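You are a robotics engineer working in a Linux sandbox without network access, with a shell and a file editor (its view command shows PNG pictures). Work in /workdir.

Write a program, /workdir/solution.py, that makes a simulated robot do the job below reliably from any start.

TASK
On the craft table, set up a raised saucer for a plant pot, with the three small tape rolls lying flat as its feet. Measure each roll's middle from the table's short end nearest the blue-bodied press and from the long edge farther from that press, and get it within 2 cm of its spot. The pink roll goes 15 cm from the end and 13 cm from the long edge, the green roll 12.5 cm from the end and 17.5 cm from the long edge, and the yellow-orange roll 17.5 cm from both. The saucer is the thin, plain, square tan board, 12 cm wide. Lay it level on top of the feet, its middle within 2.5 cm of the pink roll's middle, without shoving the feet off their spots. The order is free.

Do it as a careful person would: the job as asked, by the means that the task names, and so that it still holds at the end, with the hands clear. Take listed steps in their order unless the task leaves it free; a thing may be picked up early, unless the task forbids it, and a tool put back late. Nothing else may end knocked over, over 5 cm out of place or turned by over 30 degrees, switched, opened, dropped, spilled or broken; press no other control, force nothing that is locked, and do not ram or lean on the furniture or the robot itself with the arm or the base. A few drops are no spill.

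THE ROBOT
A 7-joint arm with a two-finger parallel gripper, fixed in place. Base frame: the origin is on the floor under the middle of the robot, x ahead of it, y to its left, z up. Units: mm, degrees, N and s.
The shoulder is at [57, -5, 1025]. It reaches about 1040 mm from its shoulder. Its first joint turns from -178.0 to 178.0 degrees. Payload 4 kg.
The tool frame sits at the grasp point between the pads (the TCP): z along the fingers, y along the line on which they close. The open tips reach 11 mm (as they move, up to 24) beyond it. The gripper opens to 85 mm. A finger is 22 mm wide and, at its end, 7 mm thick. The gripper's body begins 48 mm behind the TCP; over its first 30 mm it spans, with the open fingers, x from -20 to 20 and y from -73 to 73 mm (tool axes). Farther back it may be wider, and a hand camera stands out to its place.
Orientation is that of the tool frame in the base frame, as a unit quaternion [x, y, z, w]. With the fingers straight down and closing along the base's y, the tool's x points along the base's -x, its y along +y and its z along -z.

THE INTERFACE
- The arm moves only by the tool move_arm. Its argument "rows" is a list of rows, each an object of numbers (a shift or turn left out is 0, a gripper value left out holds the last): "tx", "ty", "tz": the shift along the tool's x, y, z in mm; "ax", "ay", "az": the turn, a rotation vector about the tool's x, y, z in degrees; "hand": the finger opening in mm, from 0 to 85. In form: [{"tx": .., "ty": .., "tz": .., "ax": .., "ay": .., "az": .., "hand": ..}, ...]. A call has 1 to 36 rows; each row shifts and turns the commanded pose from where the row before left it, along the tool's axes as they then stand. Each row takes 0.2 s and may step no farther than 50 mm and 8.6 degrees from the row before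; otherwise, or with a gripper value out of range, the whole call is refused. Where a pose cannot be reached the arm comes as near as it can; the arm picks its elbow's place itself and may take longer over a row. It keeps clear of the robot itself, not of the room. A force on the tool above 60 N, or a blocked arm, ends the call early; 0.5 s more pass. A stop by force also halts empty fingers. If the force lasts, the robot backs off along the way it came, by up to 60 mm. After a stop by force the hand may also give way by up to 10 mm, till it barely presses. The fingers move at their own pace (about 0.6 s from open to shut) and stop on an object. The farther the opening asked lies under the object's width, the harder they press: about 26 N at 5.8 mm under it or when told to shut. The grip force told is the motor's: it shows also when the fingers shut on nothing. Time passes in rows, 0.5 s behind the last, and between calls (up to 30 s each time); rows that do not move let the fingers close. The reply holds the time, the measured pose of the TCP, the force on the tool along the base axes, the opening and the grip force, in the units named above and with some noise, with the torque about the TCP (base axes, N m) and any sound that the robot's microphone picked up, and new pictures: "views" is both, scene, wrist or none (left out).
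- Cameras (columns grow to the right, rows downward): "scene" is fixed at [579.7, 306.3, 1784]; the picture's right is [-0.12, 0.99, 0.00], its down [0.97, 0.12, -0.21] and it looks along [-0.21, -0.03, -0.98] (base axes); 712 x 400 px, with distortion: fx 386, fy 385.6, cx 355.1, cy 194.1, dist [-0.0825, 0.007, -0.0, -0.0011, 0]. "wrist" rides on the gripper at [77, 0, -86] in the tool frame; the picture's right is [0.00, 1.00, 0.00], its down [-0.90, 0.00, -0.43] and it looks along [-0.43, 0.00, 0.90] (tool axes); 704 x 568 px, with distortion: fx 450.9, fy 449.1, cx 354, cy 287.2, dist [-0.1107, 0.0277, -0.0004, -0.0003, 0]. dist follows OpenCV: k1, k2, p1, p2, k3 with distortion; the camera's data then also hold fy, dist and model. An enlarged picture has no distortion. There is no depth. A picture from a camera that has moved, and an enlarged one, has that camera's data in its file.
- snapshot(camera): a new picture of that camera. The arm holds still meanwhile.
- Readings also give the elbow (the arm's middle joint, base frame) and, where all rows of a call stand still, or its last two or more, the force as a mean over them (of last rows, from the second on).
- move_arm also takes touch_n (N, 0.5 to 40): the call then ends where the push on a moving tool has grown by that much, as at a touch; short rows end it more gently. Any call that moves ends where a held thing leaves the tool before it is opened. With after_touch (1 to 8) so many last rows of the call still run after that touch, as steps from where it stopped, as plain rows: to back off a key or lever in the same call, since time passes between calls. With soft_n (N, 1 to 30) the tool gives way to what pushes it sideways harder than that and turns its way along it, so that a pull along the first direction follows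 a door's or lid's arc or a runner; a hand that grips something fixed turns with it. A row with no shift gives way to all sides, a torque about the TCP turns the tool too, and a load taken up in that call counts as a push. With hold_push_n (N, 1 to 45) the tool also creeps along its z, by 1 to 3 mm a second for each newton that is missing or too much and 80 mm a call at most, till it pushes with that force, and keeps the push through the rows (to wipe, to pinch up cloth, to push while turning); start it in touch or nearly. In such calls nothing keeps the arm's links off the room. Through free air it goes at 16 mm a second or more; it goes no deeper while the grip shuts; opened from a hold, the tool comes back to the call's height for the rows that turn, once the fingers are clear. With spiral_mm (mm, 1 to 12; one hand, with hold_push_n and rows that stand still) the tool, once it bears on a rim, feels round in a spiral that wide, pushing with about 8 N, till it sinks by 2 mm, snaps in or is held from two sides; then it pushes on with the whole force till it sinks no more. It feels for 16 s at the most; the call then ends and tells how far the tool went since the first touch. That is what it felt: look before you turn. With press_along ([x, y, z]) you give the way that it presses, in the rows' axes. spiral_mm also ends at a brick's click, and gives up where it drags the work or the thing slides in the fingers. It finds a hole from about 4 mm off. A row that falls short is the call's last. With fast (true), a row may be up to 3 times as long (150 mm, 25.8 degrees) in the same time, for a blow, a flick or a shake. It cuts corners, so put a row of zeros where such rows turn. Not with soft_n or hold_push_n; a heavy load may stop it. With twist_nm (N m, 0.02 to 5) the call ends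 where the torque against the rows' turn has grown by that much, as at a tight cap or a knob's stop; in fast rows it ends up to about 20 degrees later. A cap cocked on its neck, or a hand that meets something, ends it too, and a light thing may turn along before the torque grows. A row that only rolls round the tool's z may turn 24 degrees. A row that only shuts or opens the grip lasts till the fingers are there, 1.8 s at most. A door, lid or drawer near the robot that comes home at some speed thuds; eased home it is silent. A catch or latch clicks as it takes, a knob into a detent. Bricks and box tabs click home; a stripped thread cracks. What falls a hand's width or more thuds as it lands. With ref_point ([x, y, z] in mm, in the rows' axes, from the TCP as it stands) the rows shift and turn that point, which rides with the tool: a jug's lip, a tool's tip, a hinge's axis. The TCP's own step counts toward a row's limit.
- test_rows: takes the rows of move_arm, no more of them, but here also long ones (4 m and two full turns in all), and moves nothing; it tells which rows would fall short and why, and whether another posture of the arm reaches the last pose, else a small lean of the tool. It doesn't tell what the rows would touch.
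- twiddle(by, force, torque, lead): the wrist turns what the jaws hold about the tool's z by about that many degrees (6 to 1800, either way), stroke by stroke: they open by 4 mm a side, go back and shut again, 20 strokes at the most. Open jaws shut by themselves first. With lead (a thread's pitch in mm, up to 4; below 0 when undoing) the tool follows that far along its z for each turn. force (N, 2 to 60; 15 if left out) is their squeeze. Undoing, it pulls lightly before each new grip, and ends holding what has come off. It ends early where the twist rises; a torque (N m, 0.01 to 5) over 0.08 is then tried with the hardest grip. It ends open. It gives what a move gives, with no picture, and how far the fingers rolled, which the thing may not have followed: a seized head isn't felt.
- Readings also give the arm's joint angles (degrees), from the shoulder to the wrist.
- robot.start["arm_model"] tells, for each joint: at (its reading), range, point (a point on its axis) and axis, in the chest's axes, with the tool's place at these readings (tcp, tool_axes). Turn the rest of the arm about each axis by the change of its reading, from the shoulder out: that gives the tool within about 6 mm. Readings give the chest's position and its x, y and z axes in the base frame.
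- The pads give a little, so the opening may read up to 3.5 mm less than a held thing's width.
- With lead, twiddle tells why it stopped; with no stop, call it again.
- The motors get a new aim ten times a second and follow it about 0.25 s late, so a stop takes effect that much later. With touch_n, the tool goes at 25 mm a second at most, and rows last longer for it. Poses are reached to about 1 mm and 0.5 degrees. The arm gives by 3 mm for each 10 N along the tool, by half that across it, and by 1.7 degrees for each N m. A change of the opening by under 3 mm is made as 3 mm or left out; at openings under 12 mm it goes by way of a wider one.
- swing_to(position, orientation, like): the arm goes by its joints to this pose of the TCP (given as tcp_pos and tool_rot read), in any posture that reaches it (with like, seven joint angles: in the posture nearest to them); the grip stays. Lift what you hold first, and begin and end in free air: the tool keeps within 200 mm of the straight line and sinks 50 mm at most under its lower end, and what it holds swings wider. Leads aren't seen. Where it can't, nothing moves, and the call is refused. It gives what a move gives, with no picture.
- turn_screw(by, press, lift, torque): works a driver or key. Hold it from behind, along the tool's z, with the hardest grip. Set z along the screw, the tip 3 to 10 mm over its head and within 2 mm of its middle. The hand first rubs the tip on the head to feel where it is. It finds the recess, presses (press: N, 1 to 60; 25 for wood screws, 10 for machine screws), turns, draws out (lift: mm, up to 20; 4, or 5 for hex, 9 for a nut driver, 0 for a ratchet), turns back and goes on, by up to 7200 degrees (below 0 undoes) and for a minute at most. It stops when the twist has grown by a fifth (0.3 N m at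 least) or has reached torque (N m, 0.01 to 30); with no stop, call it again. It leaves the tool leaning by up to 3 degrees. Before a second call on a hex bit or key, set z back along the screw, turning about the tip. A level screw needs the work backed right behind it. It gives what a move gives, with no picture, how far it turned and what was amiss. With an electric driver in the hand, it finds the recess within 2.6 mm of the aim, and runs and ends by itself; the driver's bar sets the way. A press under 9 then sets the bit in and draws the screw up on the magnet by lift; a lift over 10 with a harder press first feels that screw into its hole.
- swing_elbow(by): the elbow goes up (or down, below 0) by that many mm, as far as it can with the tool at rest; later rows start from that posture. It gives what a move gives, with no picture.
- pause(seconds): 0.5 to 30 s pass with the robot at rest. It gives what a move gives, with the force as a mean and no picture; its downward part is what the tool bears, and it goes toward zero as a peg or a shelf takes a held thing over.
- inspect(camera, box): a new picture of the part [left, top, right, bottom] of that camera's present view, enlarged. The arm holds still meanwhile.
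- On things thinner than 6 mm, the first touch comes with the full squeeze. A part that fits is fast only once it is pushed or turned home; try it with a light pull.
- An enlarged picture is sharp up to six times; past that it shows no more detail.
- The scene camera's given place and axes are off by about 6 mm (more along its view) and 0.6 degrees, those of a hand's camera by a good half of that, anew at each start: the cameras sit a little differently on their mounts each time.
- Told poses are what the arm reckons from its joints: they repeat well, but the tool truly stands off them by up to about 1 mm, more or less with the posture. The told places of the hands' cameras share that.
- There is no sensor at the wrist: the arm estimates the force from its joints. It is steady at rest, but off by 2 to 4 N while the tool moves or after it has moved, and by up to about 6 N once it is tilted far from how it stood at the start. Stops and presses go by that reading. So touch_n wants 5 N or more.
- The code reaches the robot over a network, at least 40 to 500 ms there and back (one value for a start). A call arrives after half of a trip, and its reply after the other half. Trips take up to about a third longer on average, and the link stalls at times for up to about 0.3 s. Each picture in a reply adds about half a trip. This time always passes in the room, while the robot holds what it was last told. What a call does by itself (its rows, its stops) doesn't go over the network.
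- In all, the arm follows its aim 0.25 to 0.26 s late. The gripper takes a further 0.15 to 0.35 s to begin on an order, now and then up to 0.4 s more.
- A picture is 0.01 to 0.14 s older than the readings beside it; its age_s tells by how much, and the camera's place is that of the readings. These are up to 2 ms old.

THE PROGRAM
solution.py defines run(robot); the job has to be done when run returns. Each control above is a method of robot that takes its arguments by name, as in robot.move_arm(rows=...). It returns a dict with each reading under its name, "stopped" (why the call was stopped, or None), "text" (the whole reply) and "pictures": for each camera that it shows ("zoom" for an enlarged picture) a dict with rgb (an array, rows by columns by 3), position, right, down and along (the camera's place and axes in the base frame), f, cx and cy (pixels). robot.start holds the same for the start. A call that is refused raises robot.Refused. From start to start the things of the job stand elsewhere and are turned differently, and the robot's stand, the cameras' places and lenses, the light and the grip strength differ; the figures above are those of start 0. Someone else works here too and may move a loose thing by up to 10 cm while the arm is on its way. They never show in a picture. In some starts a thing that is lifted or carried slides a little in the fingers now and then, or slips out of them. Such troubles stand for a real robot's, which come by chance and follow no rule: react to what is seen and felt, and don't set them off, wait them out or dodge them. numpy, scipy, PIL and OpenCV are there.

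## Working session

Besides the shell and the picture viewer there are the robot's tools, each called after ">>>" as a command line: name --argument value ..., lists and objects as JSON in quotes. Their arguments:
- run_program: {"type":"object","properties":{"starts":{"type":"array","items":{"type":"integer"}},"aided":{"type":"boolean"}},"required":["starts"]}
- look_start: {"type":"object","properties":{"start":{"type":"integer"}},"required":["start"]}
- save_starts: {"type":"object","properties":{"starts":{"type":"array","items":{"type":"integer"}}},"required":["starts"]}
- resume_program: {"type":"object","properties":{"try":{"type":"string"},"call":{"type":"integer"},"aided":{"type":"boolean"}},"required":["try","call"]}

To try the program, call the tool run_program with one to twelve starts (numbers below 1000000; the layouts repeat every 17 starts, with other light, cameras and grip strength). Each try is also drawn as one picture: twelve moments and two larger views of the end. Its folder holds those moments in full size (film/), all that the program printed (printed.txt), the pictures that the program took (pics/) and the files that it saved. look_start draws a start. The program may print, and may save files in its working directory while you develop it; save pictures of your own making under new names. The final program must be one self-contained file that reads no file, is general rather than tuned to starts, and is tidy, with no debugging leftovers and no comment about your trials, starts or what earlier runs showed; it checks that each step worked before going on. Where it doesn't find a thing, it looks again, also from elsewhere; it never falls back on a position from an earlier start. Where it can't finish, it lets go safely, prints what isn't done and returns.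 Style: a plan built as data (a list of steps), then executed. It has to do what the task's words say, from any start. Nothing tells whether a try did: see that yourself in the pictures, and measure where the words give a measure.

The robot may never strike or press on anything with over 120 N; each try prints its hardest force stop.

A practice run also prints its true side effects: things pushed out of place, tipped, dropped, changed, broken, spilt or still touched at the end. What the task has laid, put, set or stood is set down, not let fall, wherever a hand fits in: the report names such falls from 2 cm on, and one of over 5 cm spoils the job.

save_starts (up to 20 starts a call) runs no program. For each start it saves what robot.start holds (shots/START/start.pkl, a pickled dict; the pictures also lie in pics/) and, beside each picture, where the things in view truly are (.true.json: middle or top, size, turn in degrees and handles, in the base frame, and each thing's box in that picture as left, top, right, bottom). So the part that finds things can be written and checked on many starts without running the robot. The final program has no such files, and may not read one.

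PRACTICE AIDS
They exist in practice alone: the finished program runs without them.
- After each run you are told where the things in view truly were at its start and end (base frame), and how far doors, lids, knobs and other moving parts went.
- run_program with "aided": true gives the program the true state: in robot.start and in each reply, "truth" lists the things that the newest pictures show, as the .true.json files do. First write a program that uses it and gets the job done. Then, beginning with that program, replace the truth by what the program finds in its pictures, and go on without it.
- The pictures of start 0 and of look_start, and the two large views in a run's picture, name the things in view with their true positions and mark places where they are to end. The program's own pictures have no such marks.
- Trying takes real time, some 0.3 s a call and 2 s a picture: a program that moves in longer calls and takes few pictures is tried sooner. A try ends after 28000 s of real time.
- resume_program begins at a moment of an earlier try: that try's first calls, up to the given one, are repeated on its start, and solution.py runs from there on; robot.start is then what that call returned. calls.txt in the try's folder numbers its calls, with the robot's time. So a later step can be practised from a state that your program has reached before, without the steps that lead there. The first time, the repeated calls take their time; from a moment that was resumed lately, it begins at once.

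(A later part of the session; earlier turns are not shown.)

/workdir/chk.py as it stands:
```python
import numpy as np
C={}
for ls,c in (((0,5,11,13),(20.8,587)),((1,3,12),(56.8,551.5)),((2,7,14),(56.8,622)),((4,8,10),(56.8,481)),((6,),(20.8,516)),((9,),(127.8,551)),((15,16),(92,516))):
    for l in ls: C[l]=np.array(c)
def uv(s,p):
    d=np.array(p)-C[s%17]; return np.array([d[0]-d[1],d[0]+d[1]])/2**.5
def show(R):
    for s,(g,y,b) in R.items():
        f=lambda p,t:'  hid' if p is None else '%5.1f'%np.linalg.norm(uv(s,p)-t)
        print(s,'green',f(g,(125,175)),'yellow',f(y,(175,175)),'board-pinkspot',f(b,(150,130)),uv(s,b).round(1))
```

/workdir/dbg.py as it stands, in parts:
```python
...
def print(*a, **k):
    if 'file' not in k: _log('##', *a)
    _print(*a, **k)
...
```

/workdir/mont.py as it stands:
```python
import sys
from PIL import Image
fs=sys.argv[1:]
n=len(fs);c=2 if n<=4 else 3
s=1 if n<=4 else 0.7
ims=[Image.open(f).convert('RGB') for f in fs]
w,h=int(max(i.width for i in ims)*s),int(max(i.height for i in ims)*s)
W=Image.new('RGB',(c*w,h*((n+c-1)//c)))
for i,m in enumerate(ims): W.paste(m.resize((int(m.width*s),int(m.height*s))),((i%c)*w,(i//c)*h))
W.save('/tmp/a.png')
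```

View /tmp/a.png

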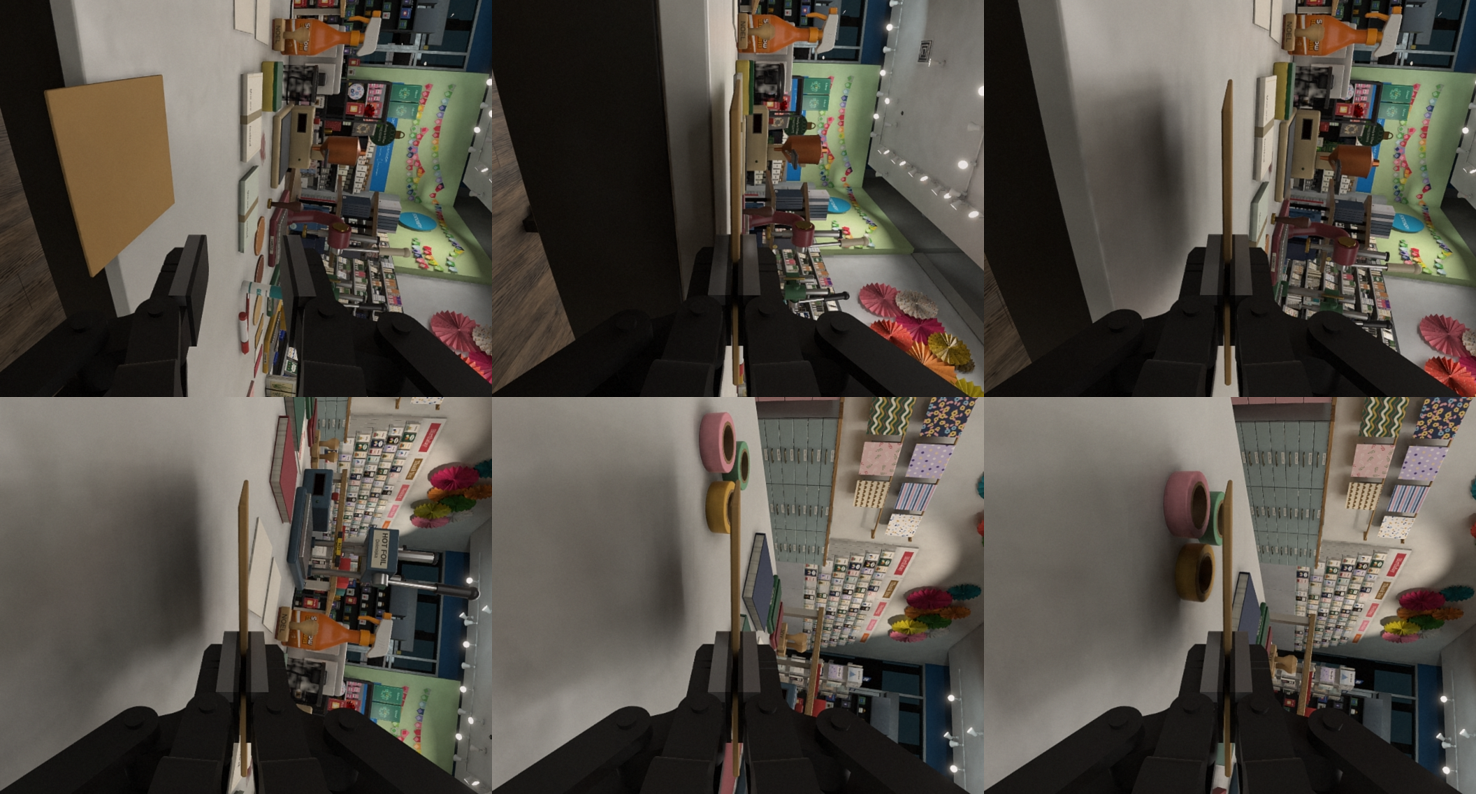

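```bash
cd /workdir && python3 mont.py runs/022_start310/pics/{136,147}_wrist.png runs/022_start313/pics/{187,190,200,202}_wrist.png; tail -14 runs/022_start310/calls.txt | tr '\n' ';'
```

```text
109 162.8 s snapshot;110 164.4 s move_arm;111 164.5 s snapshot;112 166.0 s move_arm;113 166.1 s snapshot;114 167.5 s move_arm;115 168.8 s move_arm;116 171.8 s move_arm;117 172.8 s move_arm;118 174.6 s move_arm;119 176.3 s move_arm;120 182.3 s swing_to;121 183.8 s move_arm;122 183.9 s snapshot;
```

View /tmp/a.png

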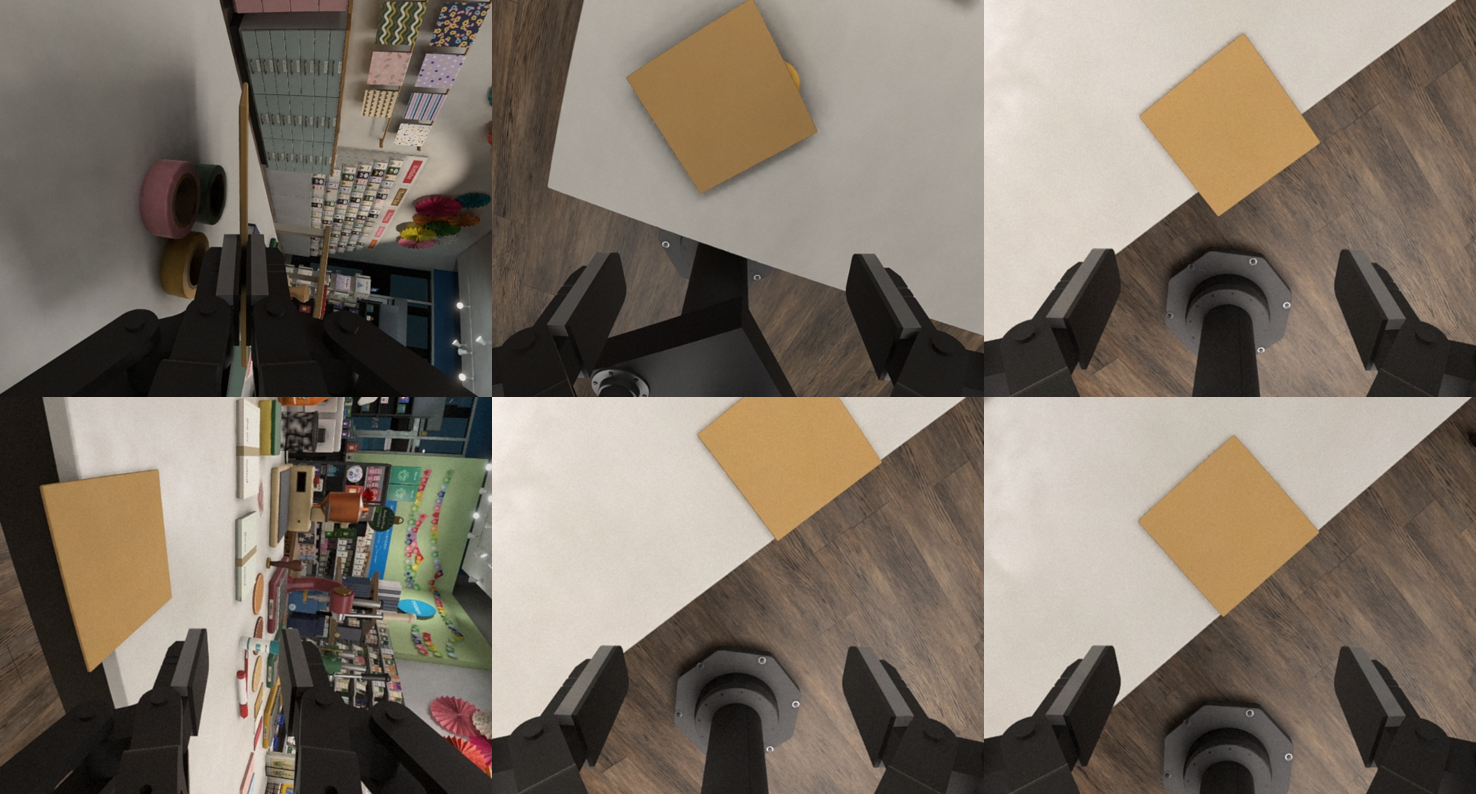

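```bash
cd /workdir && cp solution.py final_a.py && cat > solution.py <<'E'
import numpy as np
from scipy.spatial.transform import Rotation
def run(robot):
    r=robot.start
    print({k:r[k] for k in ('t','tcp_pos','width','wrist_force','joint angles','stopped') if k in r})
    print(np.round(Rotation.from_quat(r['tool_rot']).as_matrix(),3))
    robot.snapshot(camera='wrist'); robot.snapshot(camera='scene')
E
```

```text
(no output)
```

>>> resume_program --try "022_start313" --call 160

```text
start 313: the program ran to its end; ended at 276 s after 2 calls; force stops 0; side effects: none; picture: runs/023_start313/film.png
truly, at the start (base frame, mm): roll of washi tape middle [445.0, 508.0, 767.0], turned -43.0 degrees; craft table top [976.0, 304.0, 760.0], turned -45.0 degrees; roll of washi tape middle [601.0, 331.0, 767.0], turned -50.0 degrees; roll of washi tape middle [479.0, 347.0, 767.0], turned -130.0 degrees; spine board middle [707.0, 163.0, 761.0], turned 100.0 degrees
truly, at the end (base frame, mm): roll of washi tape middle [257.0, 608.0, 767.0], turned -43.0 degrees; roll of washi tape middle [271.0, 658.0, 767.0], turned -59.0 degrees; roll of washi tape middle [305.0, 622.0, 767.0], turned -74.0 degrees; spine board middle [721.0, 40.0, 761.0], turned -135.0 degrees; invitation box middle [944.0, 237.0, 766.0], turned -48.0 degrees
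{'t': 275.5, 'tcp_pos': [567.6, 0.1, 760.9], 'width': 30.1, 'wrist_force': [1.3, 2.4, 1.6], 'joint angles': [-40.0, 83.9, -3.3, 106.6, -95.9, 87.7, -79.0], 'stopped': None}
[[-0.706 -0.002  0.708]
 [ 0.708  0.004  0.706]
 [-0.004  1.    -0.002]]
```

>>> resume_program --try "022_start313" --call 161

```text
start 313: the program ran to its end; ended at 278 s after 2 calls; force stops 0; side effects: none; picture: runs/024_start313/film.png
truly, at the start (base frame, mm): roll of washi tape middle [445.0, 508.0, 767.0], turned -43.0 degrees; craft table top [976.0, 304.0, 760.0], turned -45.0 degrees; roll of washi tape middle [601.0, 331.0, 767.0], turned -50.0 degrees; roll of washi tape middle [479.0, 347.0, 767.0], turned -130.0 degrees; spine board middle [707.0, 163.0, 761.0], turned 100.0 degrees
truly, at the end (base frame, mm): roll of washi tape middle [257.0, 608.0, 767.0], turned -43.0 degrees; roll of washi tape middle [271.0, 658.0, 767.0], turned -59.0 degrees; roll of washi tape middle [305.0, 622.0, 767.0], turned -74.0 degrees; spine board middle [721.0, 40.0, 761.0], turned -135.0 degrees; invitation box middle [944.0, 237.0, 766.0], turned -48.0 degrees; invitation box middle [834.0, 368.0, 766.0], turned -46.0 degrees; pulp coaster middle [686.0, 474.0, 761.0], turned -45.0 degrees
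{'t': 277.2, 'tcp_pos': [601.7, 32.2, 761.3], 'width': 29.4, 'wrist_force': [0.5, 1.2, 0.3], 'joint angles': [-35.9, 84.1, -7.1, 105.0, -101.4, 84.8, -79.9], 'stopped': None}
[[-0.7    0.003  0.714]
 [ 0.714 -0.001  0.7  ]
 [ 0.003  1.    -0.001]]
```

```bash
cd /workdir && cp final_a.py solution.py && cmp solution.py main.py && cmp solution.py runs/022_start310/solution.py && echo same
```

```text
same
```

>>> run_program --starts '[4012,4013,4014,4015,4016,4017,4018,4024,4025,4026,4027,4028]'

```text
start 4012: the program ran to its end; ended at 195 s after 121 calls; force stops 0; side effects: none; picture: runs/025_start4012/film.png
truly, at the start (base frame, mm): roll of washi tape middle [407.0, 361.0, 767.0], turned 45.0 degrees; craft table top [940.0, 269.0, 760.0], turned -45.0 degrees; roll of washi tape middle [236.0, 450.0, 767.0], turned 40.0 degrees; roll of washi tape middle [564.0, 374.0, 767.0], turned -139.0 degrees; spine board middle [675.0, 95.0, 761.0], turned 174.0 degrees; pulp coaster middle [650.0, 439.0, 761.0], turned -45.0 degrees; pocket journal middle [573.0, 587.0, 767.0], turned -43.0 degrees; pocket journal middle [473.0, 672.0, 767.0], turned -48.0 degrees
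truly, at the end (base frame, mm): craft table top [940.0, 269.0, 760.0], turned -45.0 degrees; roll of washi tape middle [236.0, 623.0, 767.0], turned 39.0 degrees; roll of washi tape middle [271.0, 586.0, 767.0], turned -97.0 degrees; spine board middle [224.0, 570.0, 776.0], turned -173.0 degrees; pocket journal middle [473.0, 672.0, 767.0], turned -48.0 degrees; pocket journal middle [389.0, 771.0, 767.0], turned -41.0 degrees; pocket journal middle [573.0, 587.0, 767.0], turned -43.0 degrees
measure the table
find the board
set the green foot
set the yellow foot
set the pink foot
slide the board near the edge
slide the board over the edge
lay the board on the feet
The saucer lies level on its three feet.

start 4013: the program ran to its end; ended at 194 s after 122 calls; force stops 0; side effects: none; picture: runs/025_start4013/film.png
truly, at the start (base frame, mm): roll of washi tape middle [636.0, 328.0, 767.0], turned 41.0 degrees; craft table top [976.0, 234.0, 760.0], turned -45.0 degrees; roll of washi tape middle [389.0, 280.0, 767.0], turned 42.0 degrees; roll of washi tape middle [491.0, 476.0, 767.0], turned 135.0 degrees; spine board middle [672.0, 183.0, 761.0], turned -104.0 degrees; pulp coaster middle [686.0, 403.0, 761.0], turned -45.0 degrees; pocket journal middle [608.0, 552.0, 767.0], turned -43.0 degrees; invitation box middle [834.0, 297.0, 766.0], turned -46.0 degrees
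truly, at the end (base frame, mm): craft table top [976.0, 234.0, 760.0], turned -45.0 degrees; roll of washi tape middle [270.0, 586.0, 767.0], turned 42.0 degrees; roll of washi tape middle [306.0, 553.0, 767.0], turned -161.0 degrees; spine board middle [259.0, 539.0, 776.0], turned -83.0 degrees; pocket journal middle [509.0, 637.0, 767.0], turned -48.0 degrees; pocket journal middle [424.0, 736.0, 767.0], turned -41.0 degrees; pocket journal middle [608.0, 552.0, 767.0], turned -43.0 degrees
truly, parts that move: foil press die slides from 0 (shut) to 34 (open) mm: -0 at the start, -0 to -0 on the way, -0 at the end; craft spray bottle trigger turns from 0 (shut) to 20 (open) degrees: -0 at the start, -0 to -0 on the way, -0 at the end; wax melter tap lever turns from 0 (shut) to 22 (open) degrees: -0 at the start, -0 to -0 on the way, -0 at the end
measure the table
find the board
set the green foot
set the yellow foot
set the pink foot
slide the board near the edge
slide the board over the edge
lay the board on the feet
The saucer lies level on its three feet.

start 4014: the program ran to its end; ended at 212 s after 142 calls; force stops 0; side effects: none; picture: runs/025_start4014/film.png
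truly, at the start (base frame, mm): roll of washi tape middle [413.0, 504.0, 767.0], turned 128.0 degrees; craft table top [976.0, 304.0, 760.0], turned -45.0 degrees; roll of washi tape middle [537.0, 482.0, 767.0], turned -44.0 degrees; roll of washi tape middle [469.0, 289.0, 767.0], turned -45.0 degrees; spine board middle [748.0, 173.0, 761.0], turned 33.0 degrees
truly, at the end (base frame, mm): craft table top [976.0, 304.0, 760.0], turned -45.0 degrees; roll of washi tape middle [267.0, 660.0, 767.0], turned -43.0 degrees; roll of washi tape middle [303.0, 623.0, 767.0], turned 6.0 degrees; spine board middle [258.0, 614.0, 776.0], turned 98.0 degrees; pocket journal middle [509.0, 707.0, 767.0], turned -48.0 degrees; pocket journal middle [424.0, 806.0, 767.0], turned -41.0 degrees; pocket journal middle [608.0, 622.0, 767.0], turned -43.0 degrees
truly, parts that move: wax melter tap lever turns from 0 (shut) to 22 (open) degrees: -0 at the start, -0 to -0 on the way, -0 at the end
measure the table
find the board
set the green foot
set the yellow foot
set the pink foot
  setback: stopped in row 6: the held thing left the tool; the commanded pose is now the measured one
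set the pink foot
  setback: the pink roll is no longer under the hand
set the pink foot
slide the board near the edge
slide the board over the edge
lay the board on the feet
The saucer lies level on its three feet.

start 4015: the program ran to its end; ended at 210 s after 123 calls; force stops 0; side effects: none; picture: runs/025_start4015/film.png
truly, at the start (base frame, mm): roll of washi tape middle [530.0, 247.0, 767.0], turned -45.0 degrees; craft table top [976.0, 233.0, 760.0], turned -45.0 degrees; roll of washi tape middle [645.0, 226.0, 767.0], turned 36.0 degrees; roll of washi tape middle [444.0, 406.0, 767.0], turned 49.0 degrees; spine board middle [689.0, 33.0, 761.0], turned 167.0 degrees; pulp coaster middle [686.0, 403.0, 761.0], turned -45.0 degrees; pocket journal middle [608.0, 552.0, 767.0], turned -43.0 degrees; pocket journal middle [509.0, 636.0, 767.0], turned -48.0 degrees; pulp coaster middle [778.0, 481.0, 761.0], turned -49.0 degrees; pocket journal middle [424.0, 735.0, 767.0], turned -41.0 degrees; invitation box middle [834.0, 297.0, 766.0], turned -46.0 degrees
truly, at the end (base frame, mm): craft table top [976.0, 233.0, 760.0], turned -45.0 degrees; roll of washi tape middle [270.0, 588.0, 767.0], turned 36.0 degrees; roll of washi tape middle [304.0, 553.0, 767.0], turned 106.0 degrees; spine board middle [260.0, 537.0, 776.0], turned -173.0 degrees; pocket journal middle [509.0, 636.0, 767.0], turned -48.0 degrees; pocket journal middle [424.0, 735.0, 767.0], turned -41.0 degrees; pocket journal middle [608.0, 552.0, 767.0], turned -43.0 degrees
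measure the table
find the board
set the green foot
set the yellow foot
set the pink foot
slide the board near the edge
slide the board over the edge
lay the board on the feet
The saucer lies level on its three feet.

start 4016: the program ran to its end; ended at 196 s after 122 calls; force stops 0; side effects: none; picture: runs/025_start4016/film.png
truly, at the start (base frame, mm): roll of washi tape middle [423.0, 328.0, 767.0], turned 43.0 degrees; craft table top [976.0, 163.0, 760.0], turned -45.0 degrees; roll of washi tape middle [536.0, 299.0, 767.0], turned 40.0 degrees; roll of washi tape middle [417.0, 446.0, 767.0], turned -135.0 degrees; spine board middle [705.0, 128.0, 761.0], turned 48.0 degrees; pulp coaster middle [686.0, 333.0, 761.0], turned -45.0 degrees; pocket journal middle [608.0, 481.0, 767.0], turned -43.0 degrees; pocket journal middle [509.0, 566.0, 767.0], turned -48.0 degrees; pulp coaster middle [778.0, 410.0, 761.0], turned -49.0 degrees; invitation box middle [834.0, 227.0, 766.0], turned -46.0 degrees; pocket journal middle [424.0, 665.0, 767.0], turned -41.0 degrees
truly, at the end (base frame, mm): craft table top [976.0, 163.0, 760.0], turned -45.0 degrees; roll of washi tape middle [270.0, 518.0, 767.0], turned 41.0 degrees; roll of washi tape middle [304.0, 483.0, 767.0], turned -80.0 degrees; spine board middle [259.0, 468.0, 776.0], turned 97.0 degrees; pocket journal middle [424.0, 665.0, 767.0], turned -41.0 degrees; pocket journal middle [509.0, 566.0, 767.0], turned -48.0 degrees; pocket journal middle [608.0, 481.0, 767.0], turned -43.0 degrees
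truly, parts that move: wax melter tap lever turns from 0 (shut) to 22 (open) degrees: -0 at the start, -0 to -0 on the way, -0 at the end
measure the table
find the board
set the green foot
set the yellow foot
set the pink foot
slide the board near the edge
slide the board over the edge
lay the board on the feet
The saucer lies level on its three feet.

start 4017: the program ran to its end; ended at 249 s after 143 calls; force stops 0; side effects: none; picture: runs/025_start4017/film.png
truly, at the start (base frame, mm): roll of washi tape middle [684.0, 228.0, 767.0], turned 137.0 degrees; craft table top [940.0, 269.0, 760.0], turned -45.0 degrees; roll of washi tape middle [416.0, 325.0, 767.0], turned -46.0 degrees; roll of washi tape middle [312.0, 484.0, 767.0], turned -138.0 degrees; spine board middle [719.0, 32.0, 761.0], turned 20.0 degrees; pulp coaster middle [650.0, 439.0, 761.0], turned -45.0 degrees
truly, at the end (base frame, mm): craft table top [940.0, 269.0, 760.0], turned -45.0 degrees; roll of washi tape middle [235.0, 623.0, 767.0], turned -46.0 degrees; roll of washi tape middle [269.0, 588.0, 767.0], turned -83.0 degrees; spine board middle [223.0, 573.0, 776.0], turned 97.0 degrees; pocket journal middle [473.0, 672.0, 767.0], turned -48.0 degrees; pocket journal middle [389.0, 771.0, 767.0], turned -41.0 degrees; pocket journal middle [573.0, 587.0, 767.0], turned -43.0 degrees
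truly, parts that move: wax melter tap lever turns from 0 (shut) to 22 (open) degrees: -0 at the start, -0 to -0 on the way, -0 at the end
measure the table
find the board
set the green foot
set the yellow foot
set the pink foot
slide the board near the edge
slide the board over the edge
  setback: the board is no longer under the hand
find the board
slide the board near the edge
slide the board over the edge
lay the board on the feet
The saucer lies level on its three feet.

start 4018: the program ran to its end; ended at 205 s after 122 calls; force stops 0; side effects: none; picture: runs/025_start4018/film.png
truly, at the start (base frame, mm): roll of washi tape middle [493.0, 149.0, 767.0], turned 136.0 degrees; craft table top [940.0, 198.0, 760.0], turned -45.0 degrees; roll of washi tape middle [377.0, 192.0, 767.0], turned -134.0 degrees; roll of washi tape middle [395.0, 444.0, 767.0], turned -51.0 degrees; spine board middle [616.0, 134.0, 761.0], turned -49.0 degrees; pulp coaster middle [650.0, 368.0, 761.0], turned -45.0 degrees
truly, at the end (base frame, mm): craft table top [940.0, 198.0, 760.0], turned -45.0 degrees; roll of washi tape middle [235.0, 552.0, 767.0], turned -134.0 degrees; roll of washi tape middle [270.0, 517.0, 767.0], turned -4.0 degrees; spine board middle [225.0, 505.0, 776.0], turned 6.0 degrees; pocket journal middle [474.0, 601.0, 767.0], turned -48.0 degrees; pocket journal middle [389.0, 700.0, 767.0], turned -41.0 degrees; pocket journal middle [573.0, 516.0, 767.0], turned -43.0 degrees
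measure the table
find the board
set the green foot
set the yellow foot
set the pink foot
slide the board near the edge
slide the board over the edge
lay the board on the feet
The saucer lies level on its three feet.

start 4024: the program ran to its end; ended at 214 s after 142 calls; force stops 0; side effects: none; picture: runs/025_start4024/film.png
truly, at the start (base frame, mm): roll of washi tape middle [530.0, 248.0, 767.0], turned -45.0 degrees; craft table top [976.0, 234.0, 760.0], turned -45.0 degrees; roll of washi tape middle [431.0, 429.0, 767.0], turned 38.0 degrees; roll of washi tape middle [244.0, 391.0, 767.0], turned 50.0 degrees; spine board middle [727.0, 37.0, 761.0], turned 42.0 degrees; pulp coaster middle [686.0, 403.0, 761.0], turned -45.0 degrees; invitation box middle [834.0, 297.0, 766.0], turned -46.0 degrees
truly, at the end (base frame, mm): craft table top [976.0, 234.0, 760.0], turned -45.0 degrees; roll of washi tape middle [270.0, 590.0, 767.0], turned 34.0 degrees; roll of washi tape middle [304.0, 553.0, 767.0], turned 106.0 degrees; spine board middle [260.0, 542.0, 776.0], turned 97.0 degrees; pocket journal middle [509.0, 637.0, 767.0], turned -48.0 degrees; pocket journal middle [424.0, 736.0, 767.0], turned -41.0 degrees; pocket journal middle [608.0, 552.0, 767.0], turned -43.0 degrees
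measure the table
find the board
set the green foot
  setback: stopped in row 5: the held thing left the tool; the commanded pose is now the measured one
set the green foot
  setback: the green roll is no longer under the hand
set the green foot
set the yellow foot
set the pink foot
slide the board near the edge
slide the board over the edge
lay the board on the feet
The saucer lies level on its three feet.

start 4025: the program ran to its end; ended at 205 s after 130 calls; force stops 0; side effects: none; picture: runs/025_start4025/film.png
truly, at the start (base frame, mm): roll of washi tape middle [658.0, 205.0, 767.0], turned -43.0 degrees; craft table top [940.0, 269.0, 760.0], turned -45.0 degrees; roll of washi tape middle [459.0, 389.0, 767.0], turned -45.0 degrees; roll of washi tape middle [408.0, 463.0, 767.0], turned 50.0 degrees; spine board middle [749.0, 112.0, 761.0], turned 36.0 degrees; pulp coaster middle [650.0, 439.0, 761.0], turned -45.0 degrees; pocket journal middle [573.0, 587.0, 767.0], turned -43.0 degrees; pocket journal middle [473.0, 672.0, 767.0], turned -48.0 degrees
truly, at the end (base frame, mm): craft table top [940.0, 269.0, 760.0], turned -45.0 degrees; roll of washi tape middle [235.0, 623.0, 767.0], turned -47.0 degrees; roll of washi tape middle [268.0, 587.0, 767.0], turned 98.0 degrees; spine board middle [224.0, 573.0, 776.0], turned 97.0 degrees; pocket journal middle [473.0, 672.0, 767.0], turned -48.0 degrees; pocket journal middle [389.0, 771.0, 767.0], turned -41.0 degrees; pocket journal middle [573.0, 587.0, 767.0], turned -43.0 degrees
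truly, parts that move: wax melter tap lever turns from 0 (shut) to 22 (open) degrees: -0 at the start, -0 to -0 on the way, -0 at the end
measure the table
find the board
set the green foot
  setback: the green roll is no longer under the hand
set the green foot
set the yellow foot
set the pink foot
slide the board near the edge
slide the board over the edge
lay the board on the feet
The saucer lies level on its three feet.

start 4026: the program ran to its end; ended at 188 s after 124 calls; force stops 0; side effects: none; picture: runs/025_start4026/film.png
truly, at the start (base frame, mm): roll of washi tape middle [416.0, 340.0, 767.0], turned 44.0 degrees; craft table top [976.0, 304.0, 760.0], turned -45.0 degrees; roll of washi tape middle [561.0, 281.0, 767.0], turned -44.0 degrees; roll of washi tape middle [514.0, 562.0, 767.0], turned -45.0 degrees; spine board middle [807.0, 121.0, 761.0], turned -127.0 degrees
truly, at the end (base frame, mm): craft table top [976.0, 304.0, 760.0], turned -45.0 degrees; roll of washi tape middle [269.0, 660.0, 767.0], turned -44.0 degrees; roll of washi tape middle [305.0, 623.0, 767.0], turned 11.0 degrees; spine board middle [260.0, 614.0, 776.0], turned -83.0 degrees; pocket journal middle [509.0, 707.0, 767.0], turned -48.0 degrees; pocket journal middle [424.0, 806.0, 767.0], turned -41.0 degrees; pocket journal middle [608.0, 622.0, 767.0], turned -43.0 degrees
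measure the table
find the board
set the green foot
set the yellow foot
set the pink foot
slide the board near the edge
slide the board over the edge
lay the board on the feet
The saucer lies level on its three feet.

start 4027: the program ran to its end; ended at 254 s after 135 calls; force stops 0; side effects: none; picture: runs/025_start4027/film.png
truly, at the start (base frame, mm): roll of washi tape middle [428.0, 275.0, 767.0], turned -134.0 degrees; roll of washi tape middle [537.0, 415.0, 767.0], turned 137.0 degrees; roll of washi tape middle [491.0, 200.0, 767.0], turned 38.0 degrees; spine board middle [674.0, 21.0, 761.0], turned 13.0 degrees; pocket journal middle [544.0, 601.0, 767.0], turned -48.0 degrees; pocket journal middle [643.0, 516.0, 767.0], turned -43.0 degrees; pulp coaster middle [721.0, 368.0, 761.0], turned -45.0 degrees
truly, at the end (base frame, mm): roll of washi tape middle [305.0, 553.0, 767.0], turned 137.0 degrees; roll of washi tape middle [338.0, 519.0, 767.0], turned 94.0 degrees; spine board middle [295.0, 505.0, 776.0], turned 97.0 degrees; pocket journal middle [544.0, 601.0, 767.0], turned -48.0 degrees; pocket journal middle [459.0, 700.0, 767.0], turned -41.0 degrees; pocket journal middle [643.0, 516.0, 767.0], turned -43.0 degrees
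measure the table
find the board
set the green foot
set the yellow foot
set the pink foot
slide the board near the edge
  setback: the board is no longer under the hand
find the board
slide the board near the edge
slide the board over the edge
lay the board on the feet
The saucer lies level on its three feet.

start 4028: the program ran to its end; ended at 207 s after 130 calls; force stops 0; side effects: none; picture: runs/025_start4028/film.png
truly, at the start (base frame, mm): roll of washi tape middle [586.0, 222.0, 767.0], turned 43.0 degrees; craft table top [1011.0, 198.0, 760.0], turned -45.0 degrees; roll of washi tape middle [451.0, 386.0, 767.0], turned -128.0 degrees; roll of washi tape middle [305.0, 422.0, 767.0], turned -140.0 degrees; spine board middle [725.0, 31.0, 761.0], turned 50.0 degrees; pocket journal middle [544.0, 601.0, 767.0], turned -48.0 degrees; pocket journal middle [643.0, 516.0, 767.0], turned -43.0 degrees; pocket journal middle [459.0, 700.0, 767.0], turned -41.0 degrees
truly, at the end (base frame, mm): craft table top [1011.0, 198.0, 760.0], turned -45.0 degrees; roll of washi tape middle [304.0, 552.0, 767.0], turned -128.0 degrees; roll of washi tape middle [340.0, 517.0, 767.0], turned -76.0 degrees; spine board middle [296.0, 504.0, 776.0], turned 97.0 degrees; pocket journal middle [544.0, 601.0, 767.0], turned -48.0 degrees; pocket journal middle [459.0, 700.0, 767.0], turned -41.0 degrees; pocket journal middle [643.0, 516.0, 767.0], turned -43.0 degrees
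measure the table
find the board
set the green foot
set the yellow foot
set the pink foot
slide the board near the edge
  setback: the board is no longer under the hand
find the board
slide the board near the edge
slide the board over the edge
lay the board on the feet
The saucer lies level on its three feet.
```

```bash
cd /workdir && python3 - <<'E'
from chk import show
show({4012:((236,623),(271,586),(224,570)),4013:((270,586),(306,553),(259,539)),4014:((267,660),(303,623),(258,614)),4015:((270,588),(304,553),(260,537)),
4016:((270,518),(304,483),(259,468)),4017:((235,623),(269,588),(223,573)),4018:((235,552),(270,517),(225,505)),4024:((270,590),(304,553),(260,542)),
4025:((235,623),(268,587),(224,573)),4026:((269,660),(305,623),(260,614)),4027:((305,553),(338,519),(295,505)),4028:((304,552),(340,517),(296,504))})
E
for d in runs/025_start*; do echo $d $(tail -6 $d/calls.txt | tr '\n' ';'); done
cat > solution.py <<'E'
def run(robot):
    robot.move_arm(rows=[{"ax": 5}] * 3 + [{"ty": -8}], views="wrist") if False else None
    robot.snapshot(camera='wrist')
E
```

```text
4012 green   3.1 yellow   2.9 board-pinkspot   5.9 [155.7 131.7]
4013 green   1.4 yellow   2.3 board-pinkspot   4.5 [151.8 134.1]
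4014 green   3.3 yellow   1.6 board-pinkspot   6.9 [147.9 136.6]
4015 green   1.6 yellow   1.5 board-pinkspot   5.2 [153.9 133.4]
4016 green   2.0 yellow   2.0 board-pinkspot   4.4 [152.2 133.8]
4017 green   2.2 yellow   1.2 board-pinkspot   4.2 [152.9 133.1]
4018 green   2.2 yellow   2.0 board-pinkspot   7.0 [152.2 136.6]
4024 green   3.3 yellow   1.5 board-pinkspot   7.0 [150.4 137. ]
4025 green   2.2 yellow   0.3 board-pinkspot   5.2 [153.6 133.8]
4026 green   2.6 yellow   1.2 board-pinkspot   8.1 [149.3 138. ]
4027 green   1.9 yellow   3.3 board-pinkspot   5.9 [151.3 135.8]
4028 green   0.7 yellow   1.1 board-pinkspot   6.4 [152.7 135.8]
runs/025_start4012 116 182.3 s move_arm;117 184.1 s move_arm;118 185.9 s move_arm;119 193.8 s swing_to;120 195.2 s move_arm;121 195.3 s snapshot;
runs/025_start4013 117 181.6 s move_arm;118 183.4 s move_arm;119 185.2 s move_arm;120 192.2 s swing_to;121 193.6 s move_arm;122 193.7 s snapshot;
runs/025_start4014 137 199.4 s move_arm;138 201.3 s move_arm;139 203.1 s move_arm;140 210.1 s swing_to;141 211.5 s move_arm;142 211.6 s snapshot;
runs/025_start4015 118 196.9 s move_arm;119 199.5 s move_arm;120 201.4 s move_arm;121 208.4 s swing_to;122 209.8 s move_arm;123 210.0 s snapshot;
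runs/025_start4016 117 184.1 s move_arm;118 185.9 s move_arm;119 187.9 s move_arm;120 193.9 s swing_to;121 195.4 s move_arm;122 195.7 s snapshot;
runs/025_start4017 138 235.3 s move_arm;139 237.3 s move_arm;140 239.3 s move_arm;141 247.4 s swing_to;142 248.9 s move_arm;143 249.2 s snapshot;
runs/025_start4018 117 191.7 s move_arm;118 193.6 s move_arm;119 195.5 s move_arm;120 202.9 s swing_to;121 204.3 s move_arm;122 204.4 s snapshot;
runs/025_start4024 137 202.0 s move_arm;138 203.8 s move_arm;139 205.6 s move_arm;140 212.6 s swing_to;141 213.9 s move_arm;142 213.9 s snapshot;
runs/025_start4025 125 192.6 s move_arm;126 194.3 s move_arm;127 196.1 s move_arm;128 204.1 s swing_to;129 205.3 s move_arm;130 205.4 s snapshot;
runs/025_start4026 118 176.1 s move_arm;119 177.8 s move_arm;120 179.7 s move_arm;121 186.6 s swing_to;122 187.9 s move_arm;123 188.0 s snapshot;
runs/025_start4027 130 240.4 s move_arm;131 242.5 s move_arm;132 244.6 s move_arm;133 251.4 s swing_to;134 252.9 s move_arm;135 253.3 s snapshot;
runs/025_start4028 125 194.7 s move_arm;126 196.5 s move_arm;127 198.4 s move_arm;128 204.8 s swing_to;129 206.3 s move_arm;130 206.4 s snapshot;
```

>>> resume_program --try "022_start310" --call 118

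```text
start 310: the program ran to its end; ended at 175 s after 1 calls; force stops 0; side effects: none; picture: runs/026_start310/film.png
truly, at the start (base frame, mm): roll of washi tape middle [424.0, 327.0, 767.0], turned 43.0 degrees; roll of washi tape middle [536.0, 298.0, 767.0], turned 40.0 degrees; roll of washi tape middle [417.0, 445.0, 767.0], turned -135.0 degrees; spine board middle [705.0, 128.0, 761.0], turned 48.0 degrees; pocket journal middle [608.0, 481.0, 767.0], turned -43.0 degrees; pocket journal middle [509.0, 566.0, 767.0], turned -48.0 degrees; pulp coaster middle [686.0, 332.0, 761.0], turned -45.0 degrees; pocket journal middle [424.0, 665.0, 767.0], turned -41.0 degrees; pulp coaster middle [778.0, 410.0, 761.0], turned -49.0 degrees; smeared coaster middle [594.0, 714.0, 761.0], turned -39.0 degrees
truly, at the end (base frame, mm): roll of washi tape middle [258.0, 467.0, 767.0], turned 36.0 degrees; roll of washi tape middle [305.0, 480.0, 767.0], turned -80.0 degrees; spine board middle [259.0, 483.0, 776.0], turned 96.0 degrees; pocket journal middle [509.0, 566.0, 767.0], turned -48.0 degrees; pocket journal middle [424.0, 665.0, 767.0], turned -41.0 degrees; pocket journal middle [608.0, 481.0, 767.0], turned -43.0 degrees; pulp coaster middle [686.0, 332.0, 761.0], turned -45.0 degrees
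```

>>> resume_program --try "025_start4012" --call 117

```text
start 4012: the program ran to its end; ended at 184 s after 1 calls; force stops 0; side effects: none; picture: runs/027_start4012/film.png
truly, at the start (base frame, mm): roll of washi tape middle [407.0, 361.0, 767.0], turned 45.0 degrees; craft table top [940.0, 269.0, 760.0], turned -45.0 degrees; roll of washi tape middle [236.0, 450.0, 767.0], turned 40.0 degrees; roll of washi tape middle [564.0, 374.0, 767.0], turned -139.0 degrees; spine board middle [675.0, 95.0, 761.0], turned 174.0 degrees; pulp coaster middle [650.0, 439.0, 761.0], turned -45.0 degrees; pocket journal middle [573.0, 587.0, 767.0], turned -43.0 degrees; pocket journal middle [473.0, 672.0, 767.0], turned -48.0 degrees
truly, at the end (base frame, mm): craft table top [940.0, 269.0, 760.0], turned -45.0 degrees; roll of washi tape middle [236.0, 623.0, 767.0], turned 39.0 degrees; roll of washi tape middle [271.0, 586.0, 767.0], turned -97.0 degrees; spine board middle [224.0, 570.0, 776.0], turned -173.0 degrees; pocket journal middle [473.0, 672.0, 767.0], turned -48.0 degrees; pocket journal middle [389.0, 771.0, 767.0], turned -41.0 degrees; pocket journal middle [573.0, 587.0, 767.0], turned -43.0 degrees; pulp coaster middle [650.0, 439.0, 761.0], turned -45.0 degrees
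```

>>> resume_program --try "025_start4013" --call 118

```text
start 4013: the program ran to its end; ended at 184 s after 1 calls; force stops 0; side effects: none; picture: runs/028_start4013/film.png
truly, at the start (base frame, mm): roll of washi tape middle [636.0, 328.0, 767.0], turned 41.0 degrees; craft table top [976.0, 234.0, 760.0], turned -45.0 degrees; roll of washi tape middle [389.0, 280.0, 767.0], turned 42.0 degrees; roll of washi tape middle [491.0, 476.0, 767.0], turned 135.0 degrees; spine board middle [672.0, 183.0, 761.0], turned -104.0 degrees; pulp coaster middle [686.0, 403.0, 761.0], turned -45.0 degrees; pocket journal middle [608.0, 552.0, 767.0], turned -43.0 degrees; invitation box middle [834.0, 297.0, 766.0], turned -46.0 degrees
truly, at the end (base frame, mm): craft table top [976.0, 234.0, 760.0], turned -45.0 degrees; roll of washi tape middle [270.0, 586.0, 767.0], turned 42.0 degrees; roll of washi tape middle [306.0, 553.0, 767.0], turned -161.0 degrees; spine board middle [259.0, 539.0, 776.0], turned -83.0 degrees; pocket journal middle [509.0, 637.0, 767.0], turned -48.0 degrees; pocket journal middle [424.0, 736.0, 767.0], turned -41.0 degrees; pocket journal middle [608.0, 552.0, 767.0], turned -43.0 degrees; pulp coaster middle [686.0, 403.0, 761.0], turned -45.0 degrees
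truly, parts that move: foil press die slides from 0 (shut) to 34 (open) mm: -0 at the start, -0 to -0 on the way, -0 at the end; craft spray bottle trigger turns from 0 (shut) to 20 (open) degrees: -0 at the start, -0 to -0 on the way, -0 at the end; wax melter tap lever turns from 0 (shut) to 22 (open) degrees: -0 at the start, -0 to -0 on the way, -0 at the end
```

>>> resume_program --try "025_start4014" --call 138

```text
start 4014: the program ran to its end; ended at 202 s after 1 calls; force stops 0; side effects: none; picture: runs/029_start4014/film.png
truly, at the start (base frame, mm): roll of washi tape middle [413.0, 504.0, 767.0], turned 128.0 degrees; craft table top [976.0, 304.0, 760.0], turned -45.0 degrees; roll of washi tape middle [537.0, 482.0, 767.0], turned -44.0 degrees; roll of washi tape middle [469.0, 289.0, 767.0], turned -45.0 degrees; spine board middle [748.0, 173.0, 761.0], turned 33.0 degrees
truly, at the end (base frame, mm): craft table top [976.0, 304.0, 760.0], turned -45.0 degrees; roll of washi tape middle [303.0, 623.0, 767.0], turned 6.0 degrees; spine board middle [258.0, 614.0, 776.0], turned 98.0 degrees; pocket journal middle [509.0, 707.0, 767.0], turned -48.0 degrees; pocket journal middle [424.0, 806.0, 767.0], turned -41.0 degrees; pocket journal middle [608.0, 622.0, 767.0], turned -43.0 degrees; pulp coaster middle [686.0, 474.0, 761.0], turned -45.0 degrees
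truly, parts that move: wax melter tap lever turns from 0 (shut) to 22 (open) degrees: -0 at the start, -0 to -0 on the way, -0 at the end
```

>>> resume_program --try "025_start4015" --call 119

```text
start 4015: the program ran to its end; ended at 200 s after 1 calls; force stops 0; side effects: none; picture: runs/030_start4015/film.png
truly, at the start (base frame, mm): roll of washi tape middle [530.0, 247.0, 767.0], turned -45.0 degrees; craft table top [976.0, 233.0, 760.0], turned -45.0 degrees; roll of washi tape middle [645.0, 226.0, 767.0], turned 36.0 degrees; roll of washi tape middle [444.0, 406.0, 767.0], turned 49.0 degrees; spine board middle [689.0, 33.0, 761.0], turned 167.0 degrees; pulp coaster middle [686.0, 403.0, 761.0], turned -45.0 degrees; pocket journal middle [608.0, 552.0, 767.0], turned -43.0 degrees; pocket journal middle [509.0, 636.0, 767.0], turned -48.0 degrees; pulp coaster middle [778.0, 481.0, 761.0], turned -49.0 degrees; pocket journal middle [424.0, 735.0, 767.0], turned -41.0 degrees; invitation box middle [834.0, 297.0, 766.0], turned -46.0 degrees
truly, at the end (base frame, mm): craft table top [976.0, 233.0, 760.0], turned -45.0 degrees; roll of washi tape middle [304.0, 553.0, 767.0], turned 106.0 degrees; spine board middle [260.0, 537.0, 776.0], turned -173.0 degrees; pocket journal middle [509.0, 636.0, 767.0], turned -48.0 degrees; pocket journal middle [424.0, 735.0, 767.0], turned -41.0 degrees; pocket journal middle [608.0, 552.0, 767.0], turned -43.0 degrees; pulp coaster middle [686.0, 403.0, 761.0], turned -45.0 degrees
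```

>>> resume_program --try "025_start4016" --call 118

```text
start 4016: the program ran to its end; ended at 186 s after 1 calls; force stops 0; side effects: none; picture: runs/031_start4016/film.png
truly, at the start (base frame, mm): roll of washi tape middle [423.0, 328.0, 767.0], turned 43.0 degrees; craft table top [976.0, 163.0, 760.0], turned -45.0 degrees; roll of washi tape middle [536.0, 299.0, 767.0], turned 40.0 degrees; roll of washi tape middle [417.0, 446.0, 767.0], turned -135.0 degrees; spine board middle [705.0, 128.0, 761.0], turned 48.0 degrees; pulp coaster middle [686.0, 333.0, 761.0], turned -45.0 degrees; pocket journal middle [608.0, 481.0, 767.0], turned -43.0 degrees; pocket journal middle [509.0, 566.0, 767.0], turned -48.0 degrees; pulp coaster middle [778.0, 410.0, 761.0], turned -49.0 degrees; invitation box middle [834.0, 227.0, 766.0], turned -46.0 degrees; pocket journal middle [424.0, 665.0, 767.0], turned -41.0 degrees
truly, at the end (base frame, mm): craft table top [976.0, 163.0, 760.0], turned -45.0 degrees; roll of washi tape middle [270.0, 518.0, 767.0], turned 41.0 degrees; roll of washi tape middle [304.0, 483.0, 767.0], turned -80.0 degrees; spine board middle [259.0, 468.0, 776.0], turned 97.0 degrees; pocket journal middle [509.0, 566.0, 767.0], turned -48.0 degrees; pocket journal middle [424.0, 665.0, 767.0], turned -41.0 degrees; pocket journal middle [608.0, 481.0, 767.0], turned -43.0 degrees; pulp coaster middle [686.0, 333.0, 761.0], turned -45.0 degrees
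truly, parts that move: wax melter tap lever turns from 0 (shut) to 22 (open) degrees: -0 at the start, -0 to -0 on the way, -0 at the end
```

>>> resume_program --try "025_start4017" --call 139

```text
start 4017: the program ran to its end; ended at 238 s after 1 calls; force stops 0; side effects: none; picture: runs/032_start4017/film.png
truly, at the start (base frame, mm): roll of washi tape middle [684.0, 228.0, 767.0], turned 137.0 degrees; craft table top [940.0, 269.0, 760.0], turned -45.0 degrees; roll of washi tape middle [416.0, 325.0, 767.0], turned -46.0 degrees; roll of washi tape middle [312.0, 484.0, 767.0], turned -138.0 degrees; spine board middle [719.0, 32.0, 761.0], turned 20.0 degrees; pulp coaster middle [650.0, 439.0, 761.0], turned -45.0 degrees
truly, at the end (base frame, mm): craft table top [940.0, 269.0, 760.0], turned -45.0 degrees; roll of washi tape middle [235.0, 623.0, 767.0], turned -46.0 degrees; roll of washi tape middle [269.0, 588.0, 767.0], turned -83.0 degrees; spine board middle [223.0, 573.0, 776.0], turned 97.0 degrees; pocket journal middle [473.0, 672.0, 767.0], turned -48.0 degrees; pocket journal middle [389.0, 771.0, 767.0], turned -41.0 degrees; pocket journal middle [573.0, 587.0, 767.0], turned -43.0 degrees; pulp coaster middle [650.0, 439.0, 761.0], turned -45.0 degrees
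truly, parts that move: wax melter tap lever turns from 0 (shut) to 22 (open) degrees: -0 at the start, -0 to -0 on the way, -0 at the end
```

>>> resume_program --try "025_start4018" --call 118

```text
start 4018: the program ran to its end; ended at 194 s after 1 calls; force stops 0; side effects: none; picture: runs/033_start4018/film.png
truly, at the start (base frame, mm): roll of washi tape middle [493.0, 149.0, 767.0], turned 136.0 degrees; craft table top [940.0, 198.0, 760.0], turned -45.0 degrees; roll of washi tape middle [377.0, 192.0, 767.0], turned -134.0 degrees; roll of washi tape middle [395.0, 444.0, 767.0], turned -51.0 degrees; spine board middle [616.0, 134.0, 761.0], turned -49.0 degrees; pulp coaster middle [650.0, 368.0, 761.0], turned -45.0 degrees
truly, at the end (base frame, mm): craft table top [940.0, 198.0, 760.0], turned -45.0 degrees; roll of washi tape middle [235.0, 552.0, 767.0], turned -134.0 degrees; roll of washi tape middle [270.0, 517.0, 767.0], turned -4.0 degrees; spine board middle [225.0, 505.0, 776.0], turned 6.0 degrees; pocket journal middle [474.0, 601.0, 767.0], turned -48.0 degrees; pocket journal middle [389.0, 700.0, 767.0], turned -41.0 degrees; pocket journal middle [573.0, 516.0, 767.0], turned -43.0 degrees; pulp coaster middle [650.0, 368.0, 761.0], turned -45.0 degrees
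```

>>> resume_program --try "025_start4024" --call 138

```text
start 4024: the program ran to its end; ended at 204 s after 1 calls; force stops 0; side effects: none; picture: runs/034_start4024/film.png
truly, at the start (base frame, mm): roll of washi tape middle [530.0, 248.0, 767.0], turned -45.0 degrees; craft table top [976.0, 234.0, 760.0], turned -45.0 degrees; roll of washi tape middle [431.0, 429.0, 767.0], turned 38.0 degrees; roll of washi tape middle [244.0, 391.0, 767.0], turned 50.0 degrees; spine board middle [727.0, 37.0, 761.0], turned 42.0 degrees; pulp coaster middle [686.0, 403.0, 761.0], turned -45.0 degrees; invitation box middle [834.0, 297.0, 766.0], turned -46.0 degrees
truly, at the end (base frame, mm): craft table top [976.0, 234.0, 760.0], turned -45.0 degrees; spine board middle [260.0, 542.0, 776.0], turned 97.0 degrees; pocket journal middle [509.0, 637.0, 767.0], turned -48.0 degrees; pocket journal middle [424.0, 736.0, 767.0], turned -41.0 degrees; pocket journal middle [608.0, 552.0, 767.0], turned -43.0 degrees; pulp coaster middle [686.0, 403.0, 761.0], turned -45.0 degrees
```

>>> resume_program --try "025_start4025" --call 126

```text
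start 4025: the program ran to its end; ended at 195 s after 1 calls; force stops 0; side effects: none; picture: runs/035_start4025/film.png
truly, at the start (base frame, mm): roll of washi tape middle [658.0, 205.0, 767.0], turned -43.0 degrees; craft table top [940.0, 269.0, 760.0], turned -45.0 degrees; roll of washi tape middle [459.0, 389.0, 767.0], turned -45.0 degrees; roll of washi tape middle [408.0, 463.0, 767.0], turned 50.0 degrees; spine board middle [749.0, 112.0, 761.0], turned 36.0 degrees; pulp coaster middle [650.0, 439.0, 761.0], turned -45.0 degrees; pocket journal middle [573.0, 587.0, 767.0], turned -43.0 degrees; pocket journal middle [473.0, 672.0, 767.0], turned -48.0 degrees
truly, at the end (base frame, mm): craft table top [940.0, 269.0, 760.0], turned -45.0 degrees; spine board middle [224.0, 573.0, 776.0], turned 97.0 degrees; pocket journal middle [473.0, 672.0, 767.0], turned -48.0 degrees; pocket journal middle [389.0, 771.0, 767.0], turned -41.0 degrees; pocket journal middle [573.0, 587.0, 767.0], turned -43.0 degrees; pulp coaster middle [650.0, 439.0, 761.0], turned -45.0 degrees
truly, parts that move: wax melter tap lever turns from 0 (shut) to 22 (open) degrees: -0 at the start, -0 to -0 on the way, -0 at the end
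```

>>> resume_program --try "025_start4026" --call 119

```text
start 4026: the program ran to its end; ended at 185 s after 1 calls; force stops 0; side effects: none; picture: runs/036_start4026/film.png
truly, at the start (base frame, mm): roll of washi tape middle [416.0, 340.0, 767.0], turned 44.0 degrees; craft table top [976.0, 304.0, 760.0], turned -45.0 degrees; roll of washi tape middle [561.0, 281.0, 767.0], turned -44.0 degrees; roll of washi tape middle [514.0, 562.0, 767.0], turned -45.0 degrees; spine board middle [807.0, 121.0, 761.0], turned -127.0 degrees
truly, at the end (base frame, mm): craft table top [976.0, 304.0, 760.0], turned -45.0 degrees; roll of washi tape middle [305.0, 623.0, 767.0], turned 11.0 degrees; spine board middle [261.0, 615.0, 776.0], turned -83.0 degrees; pocket journal middle [509.0, 707.0, 767.0], turned -48.0 degrees; pocket journal middle [424.0, 806.0, 767.0], turned -41.0 degrees; pocket journal middle [608.0, 622.0, 767.0], turned -43.0 degrees; pulp coaster middle [686.0, 474.0, 761.0], turned -45.0 degrees
```

>>> resume_program --try "025_start4027" --call 131

```text
start 4027: the program ran to its end; ended at 243 s after 1 calls; force stops 0; side effects: none; picture: runs/037_start4027/film.png
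truly, at the start (base frame, mm): roll of washi tape middle [428.0, 275.0, 767.0], turned -134.0 degrees; roll of washi tape middle [537.0, 415.0, 767.0], turned 137.0 degrees; roll of washi tape middle [491.0, 200.0, 767.0], turned 38.0 degrees; spine board middle [674.0, 21.0, 761.0], turned 13.0 degrees; pocket journal middle [544.0, 601.0, 767.0], turned -48.0 degrees; pocket journal middle [643.0, 516.0, 767.0], turned -43.0 degrees; pulp coaster middle [721.0, 368.0, 761.0], turned -45.0 degrees
truly, at the end (base frame, mm): roll of washi tape middle [338.0, 519.0, 767.0], turned 94.0 degrees; spine board middle [295.0, 505.0, 776.0], turned 97.0 degrees; pocket journal middle [544.0, 601.0, 767.0], turned -48.0 degrees; pocket journal middle [459.0, 700.0, 767.0], turned -41.0 degrees; pocket journal middle [643.0, 516.0, 767.0], turned -43.0 degrees; pulp coaster middle [721.0, 368.0, 761.0], turned -45.0 degrees
```

>>> resume_program --try "025_start4028" --call 126

```text
start 4028: the program ran to its end; ended at 197 s after 1 calls; force stops 0; side effects: none; picture: runs/038_start4028/film.png
truly, at the start (base frame, mm): roll of washi tape middle [586.0, 222.0, 767.0], turned 43.0 degrees; craft table top [1011.0, 198.0, 760.0], turned -45.0 degrees; roll of washi tape middle [451.0, 386.0, 767.0], turned -128.0 degrees; roll of washi tape middle [305.0, 422.0, 767.0], turned -140.0 degrees; spine board middle [725.0, 31.0, 761.0], turned 50.0 degrees; pocket journal middle [544.0, 601.0, 767.0], turned -48.0 degrees; pocket journal middle [643.0, 516.0, 767.0], turned -43.0 degrees; pocket journal middle [459.0, 700.0, 767.0], turned -41.0 degrees
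truly, at the end (base frame, mm): craft table top [1011.0, 198.0, 760.0], turned -45.0 degrees; roll of washi tape middle [304.0, 552.0, 767.0], turned -128.0 degrees; spine board middle [296.0, 504.0, 776.0], turned 97.0 degrees; pocket journal middle [544.0, 601.0, 767.0], turned -48.0 degrees; pocket journal middle [459.0, 700.0, 767.0], turned -41.0 degrees; pocket journal middle [643.0, 516.0, 767.0], turned -43.0 degrees; pulp coaster middle [721.0, 368.0, 761.0], turned -45.0 degrees
```

```bash
cd /workdir && cp final_a.py solution.py && cmp solution.py runs/025_start4012/solution.py && echo restored
```

```text
restored
```

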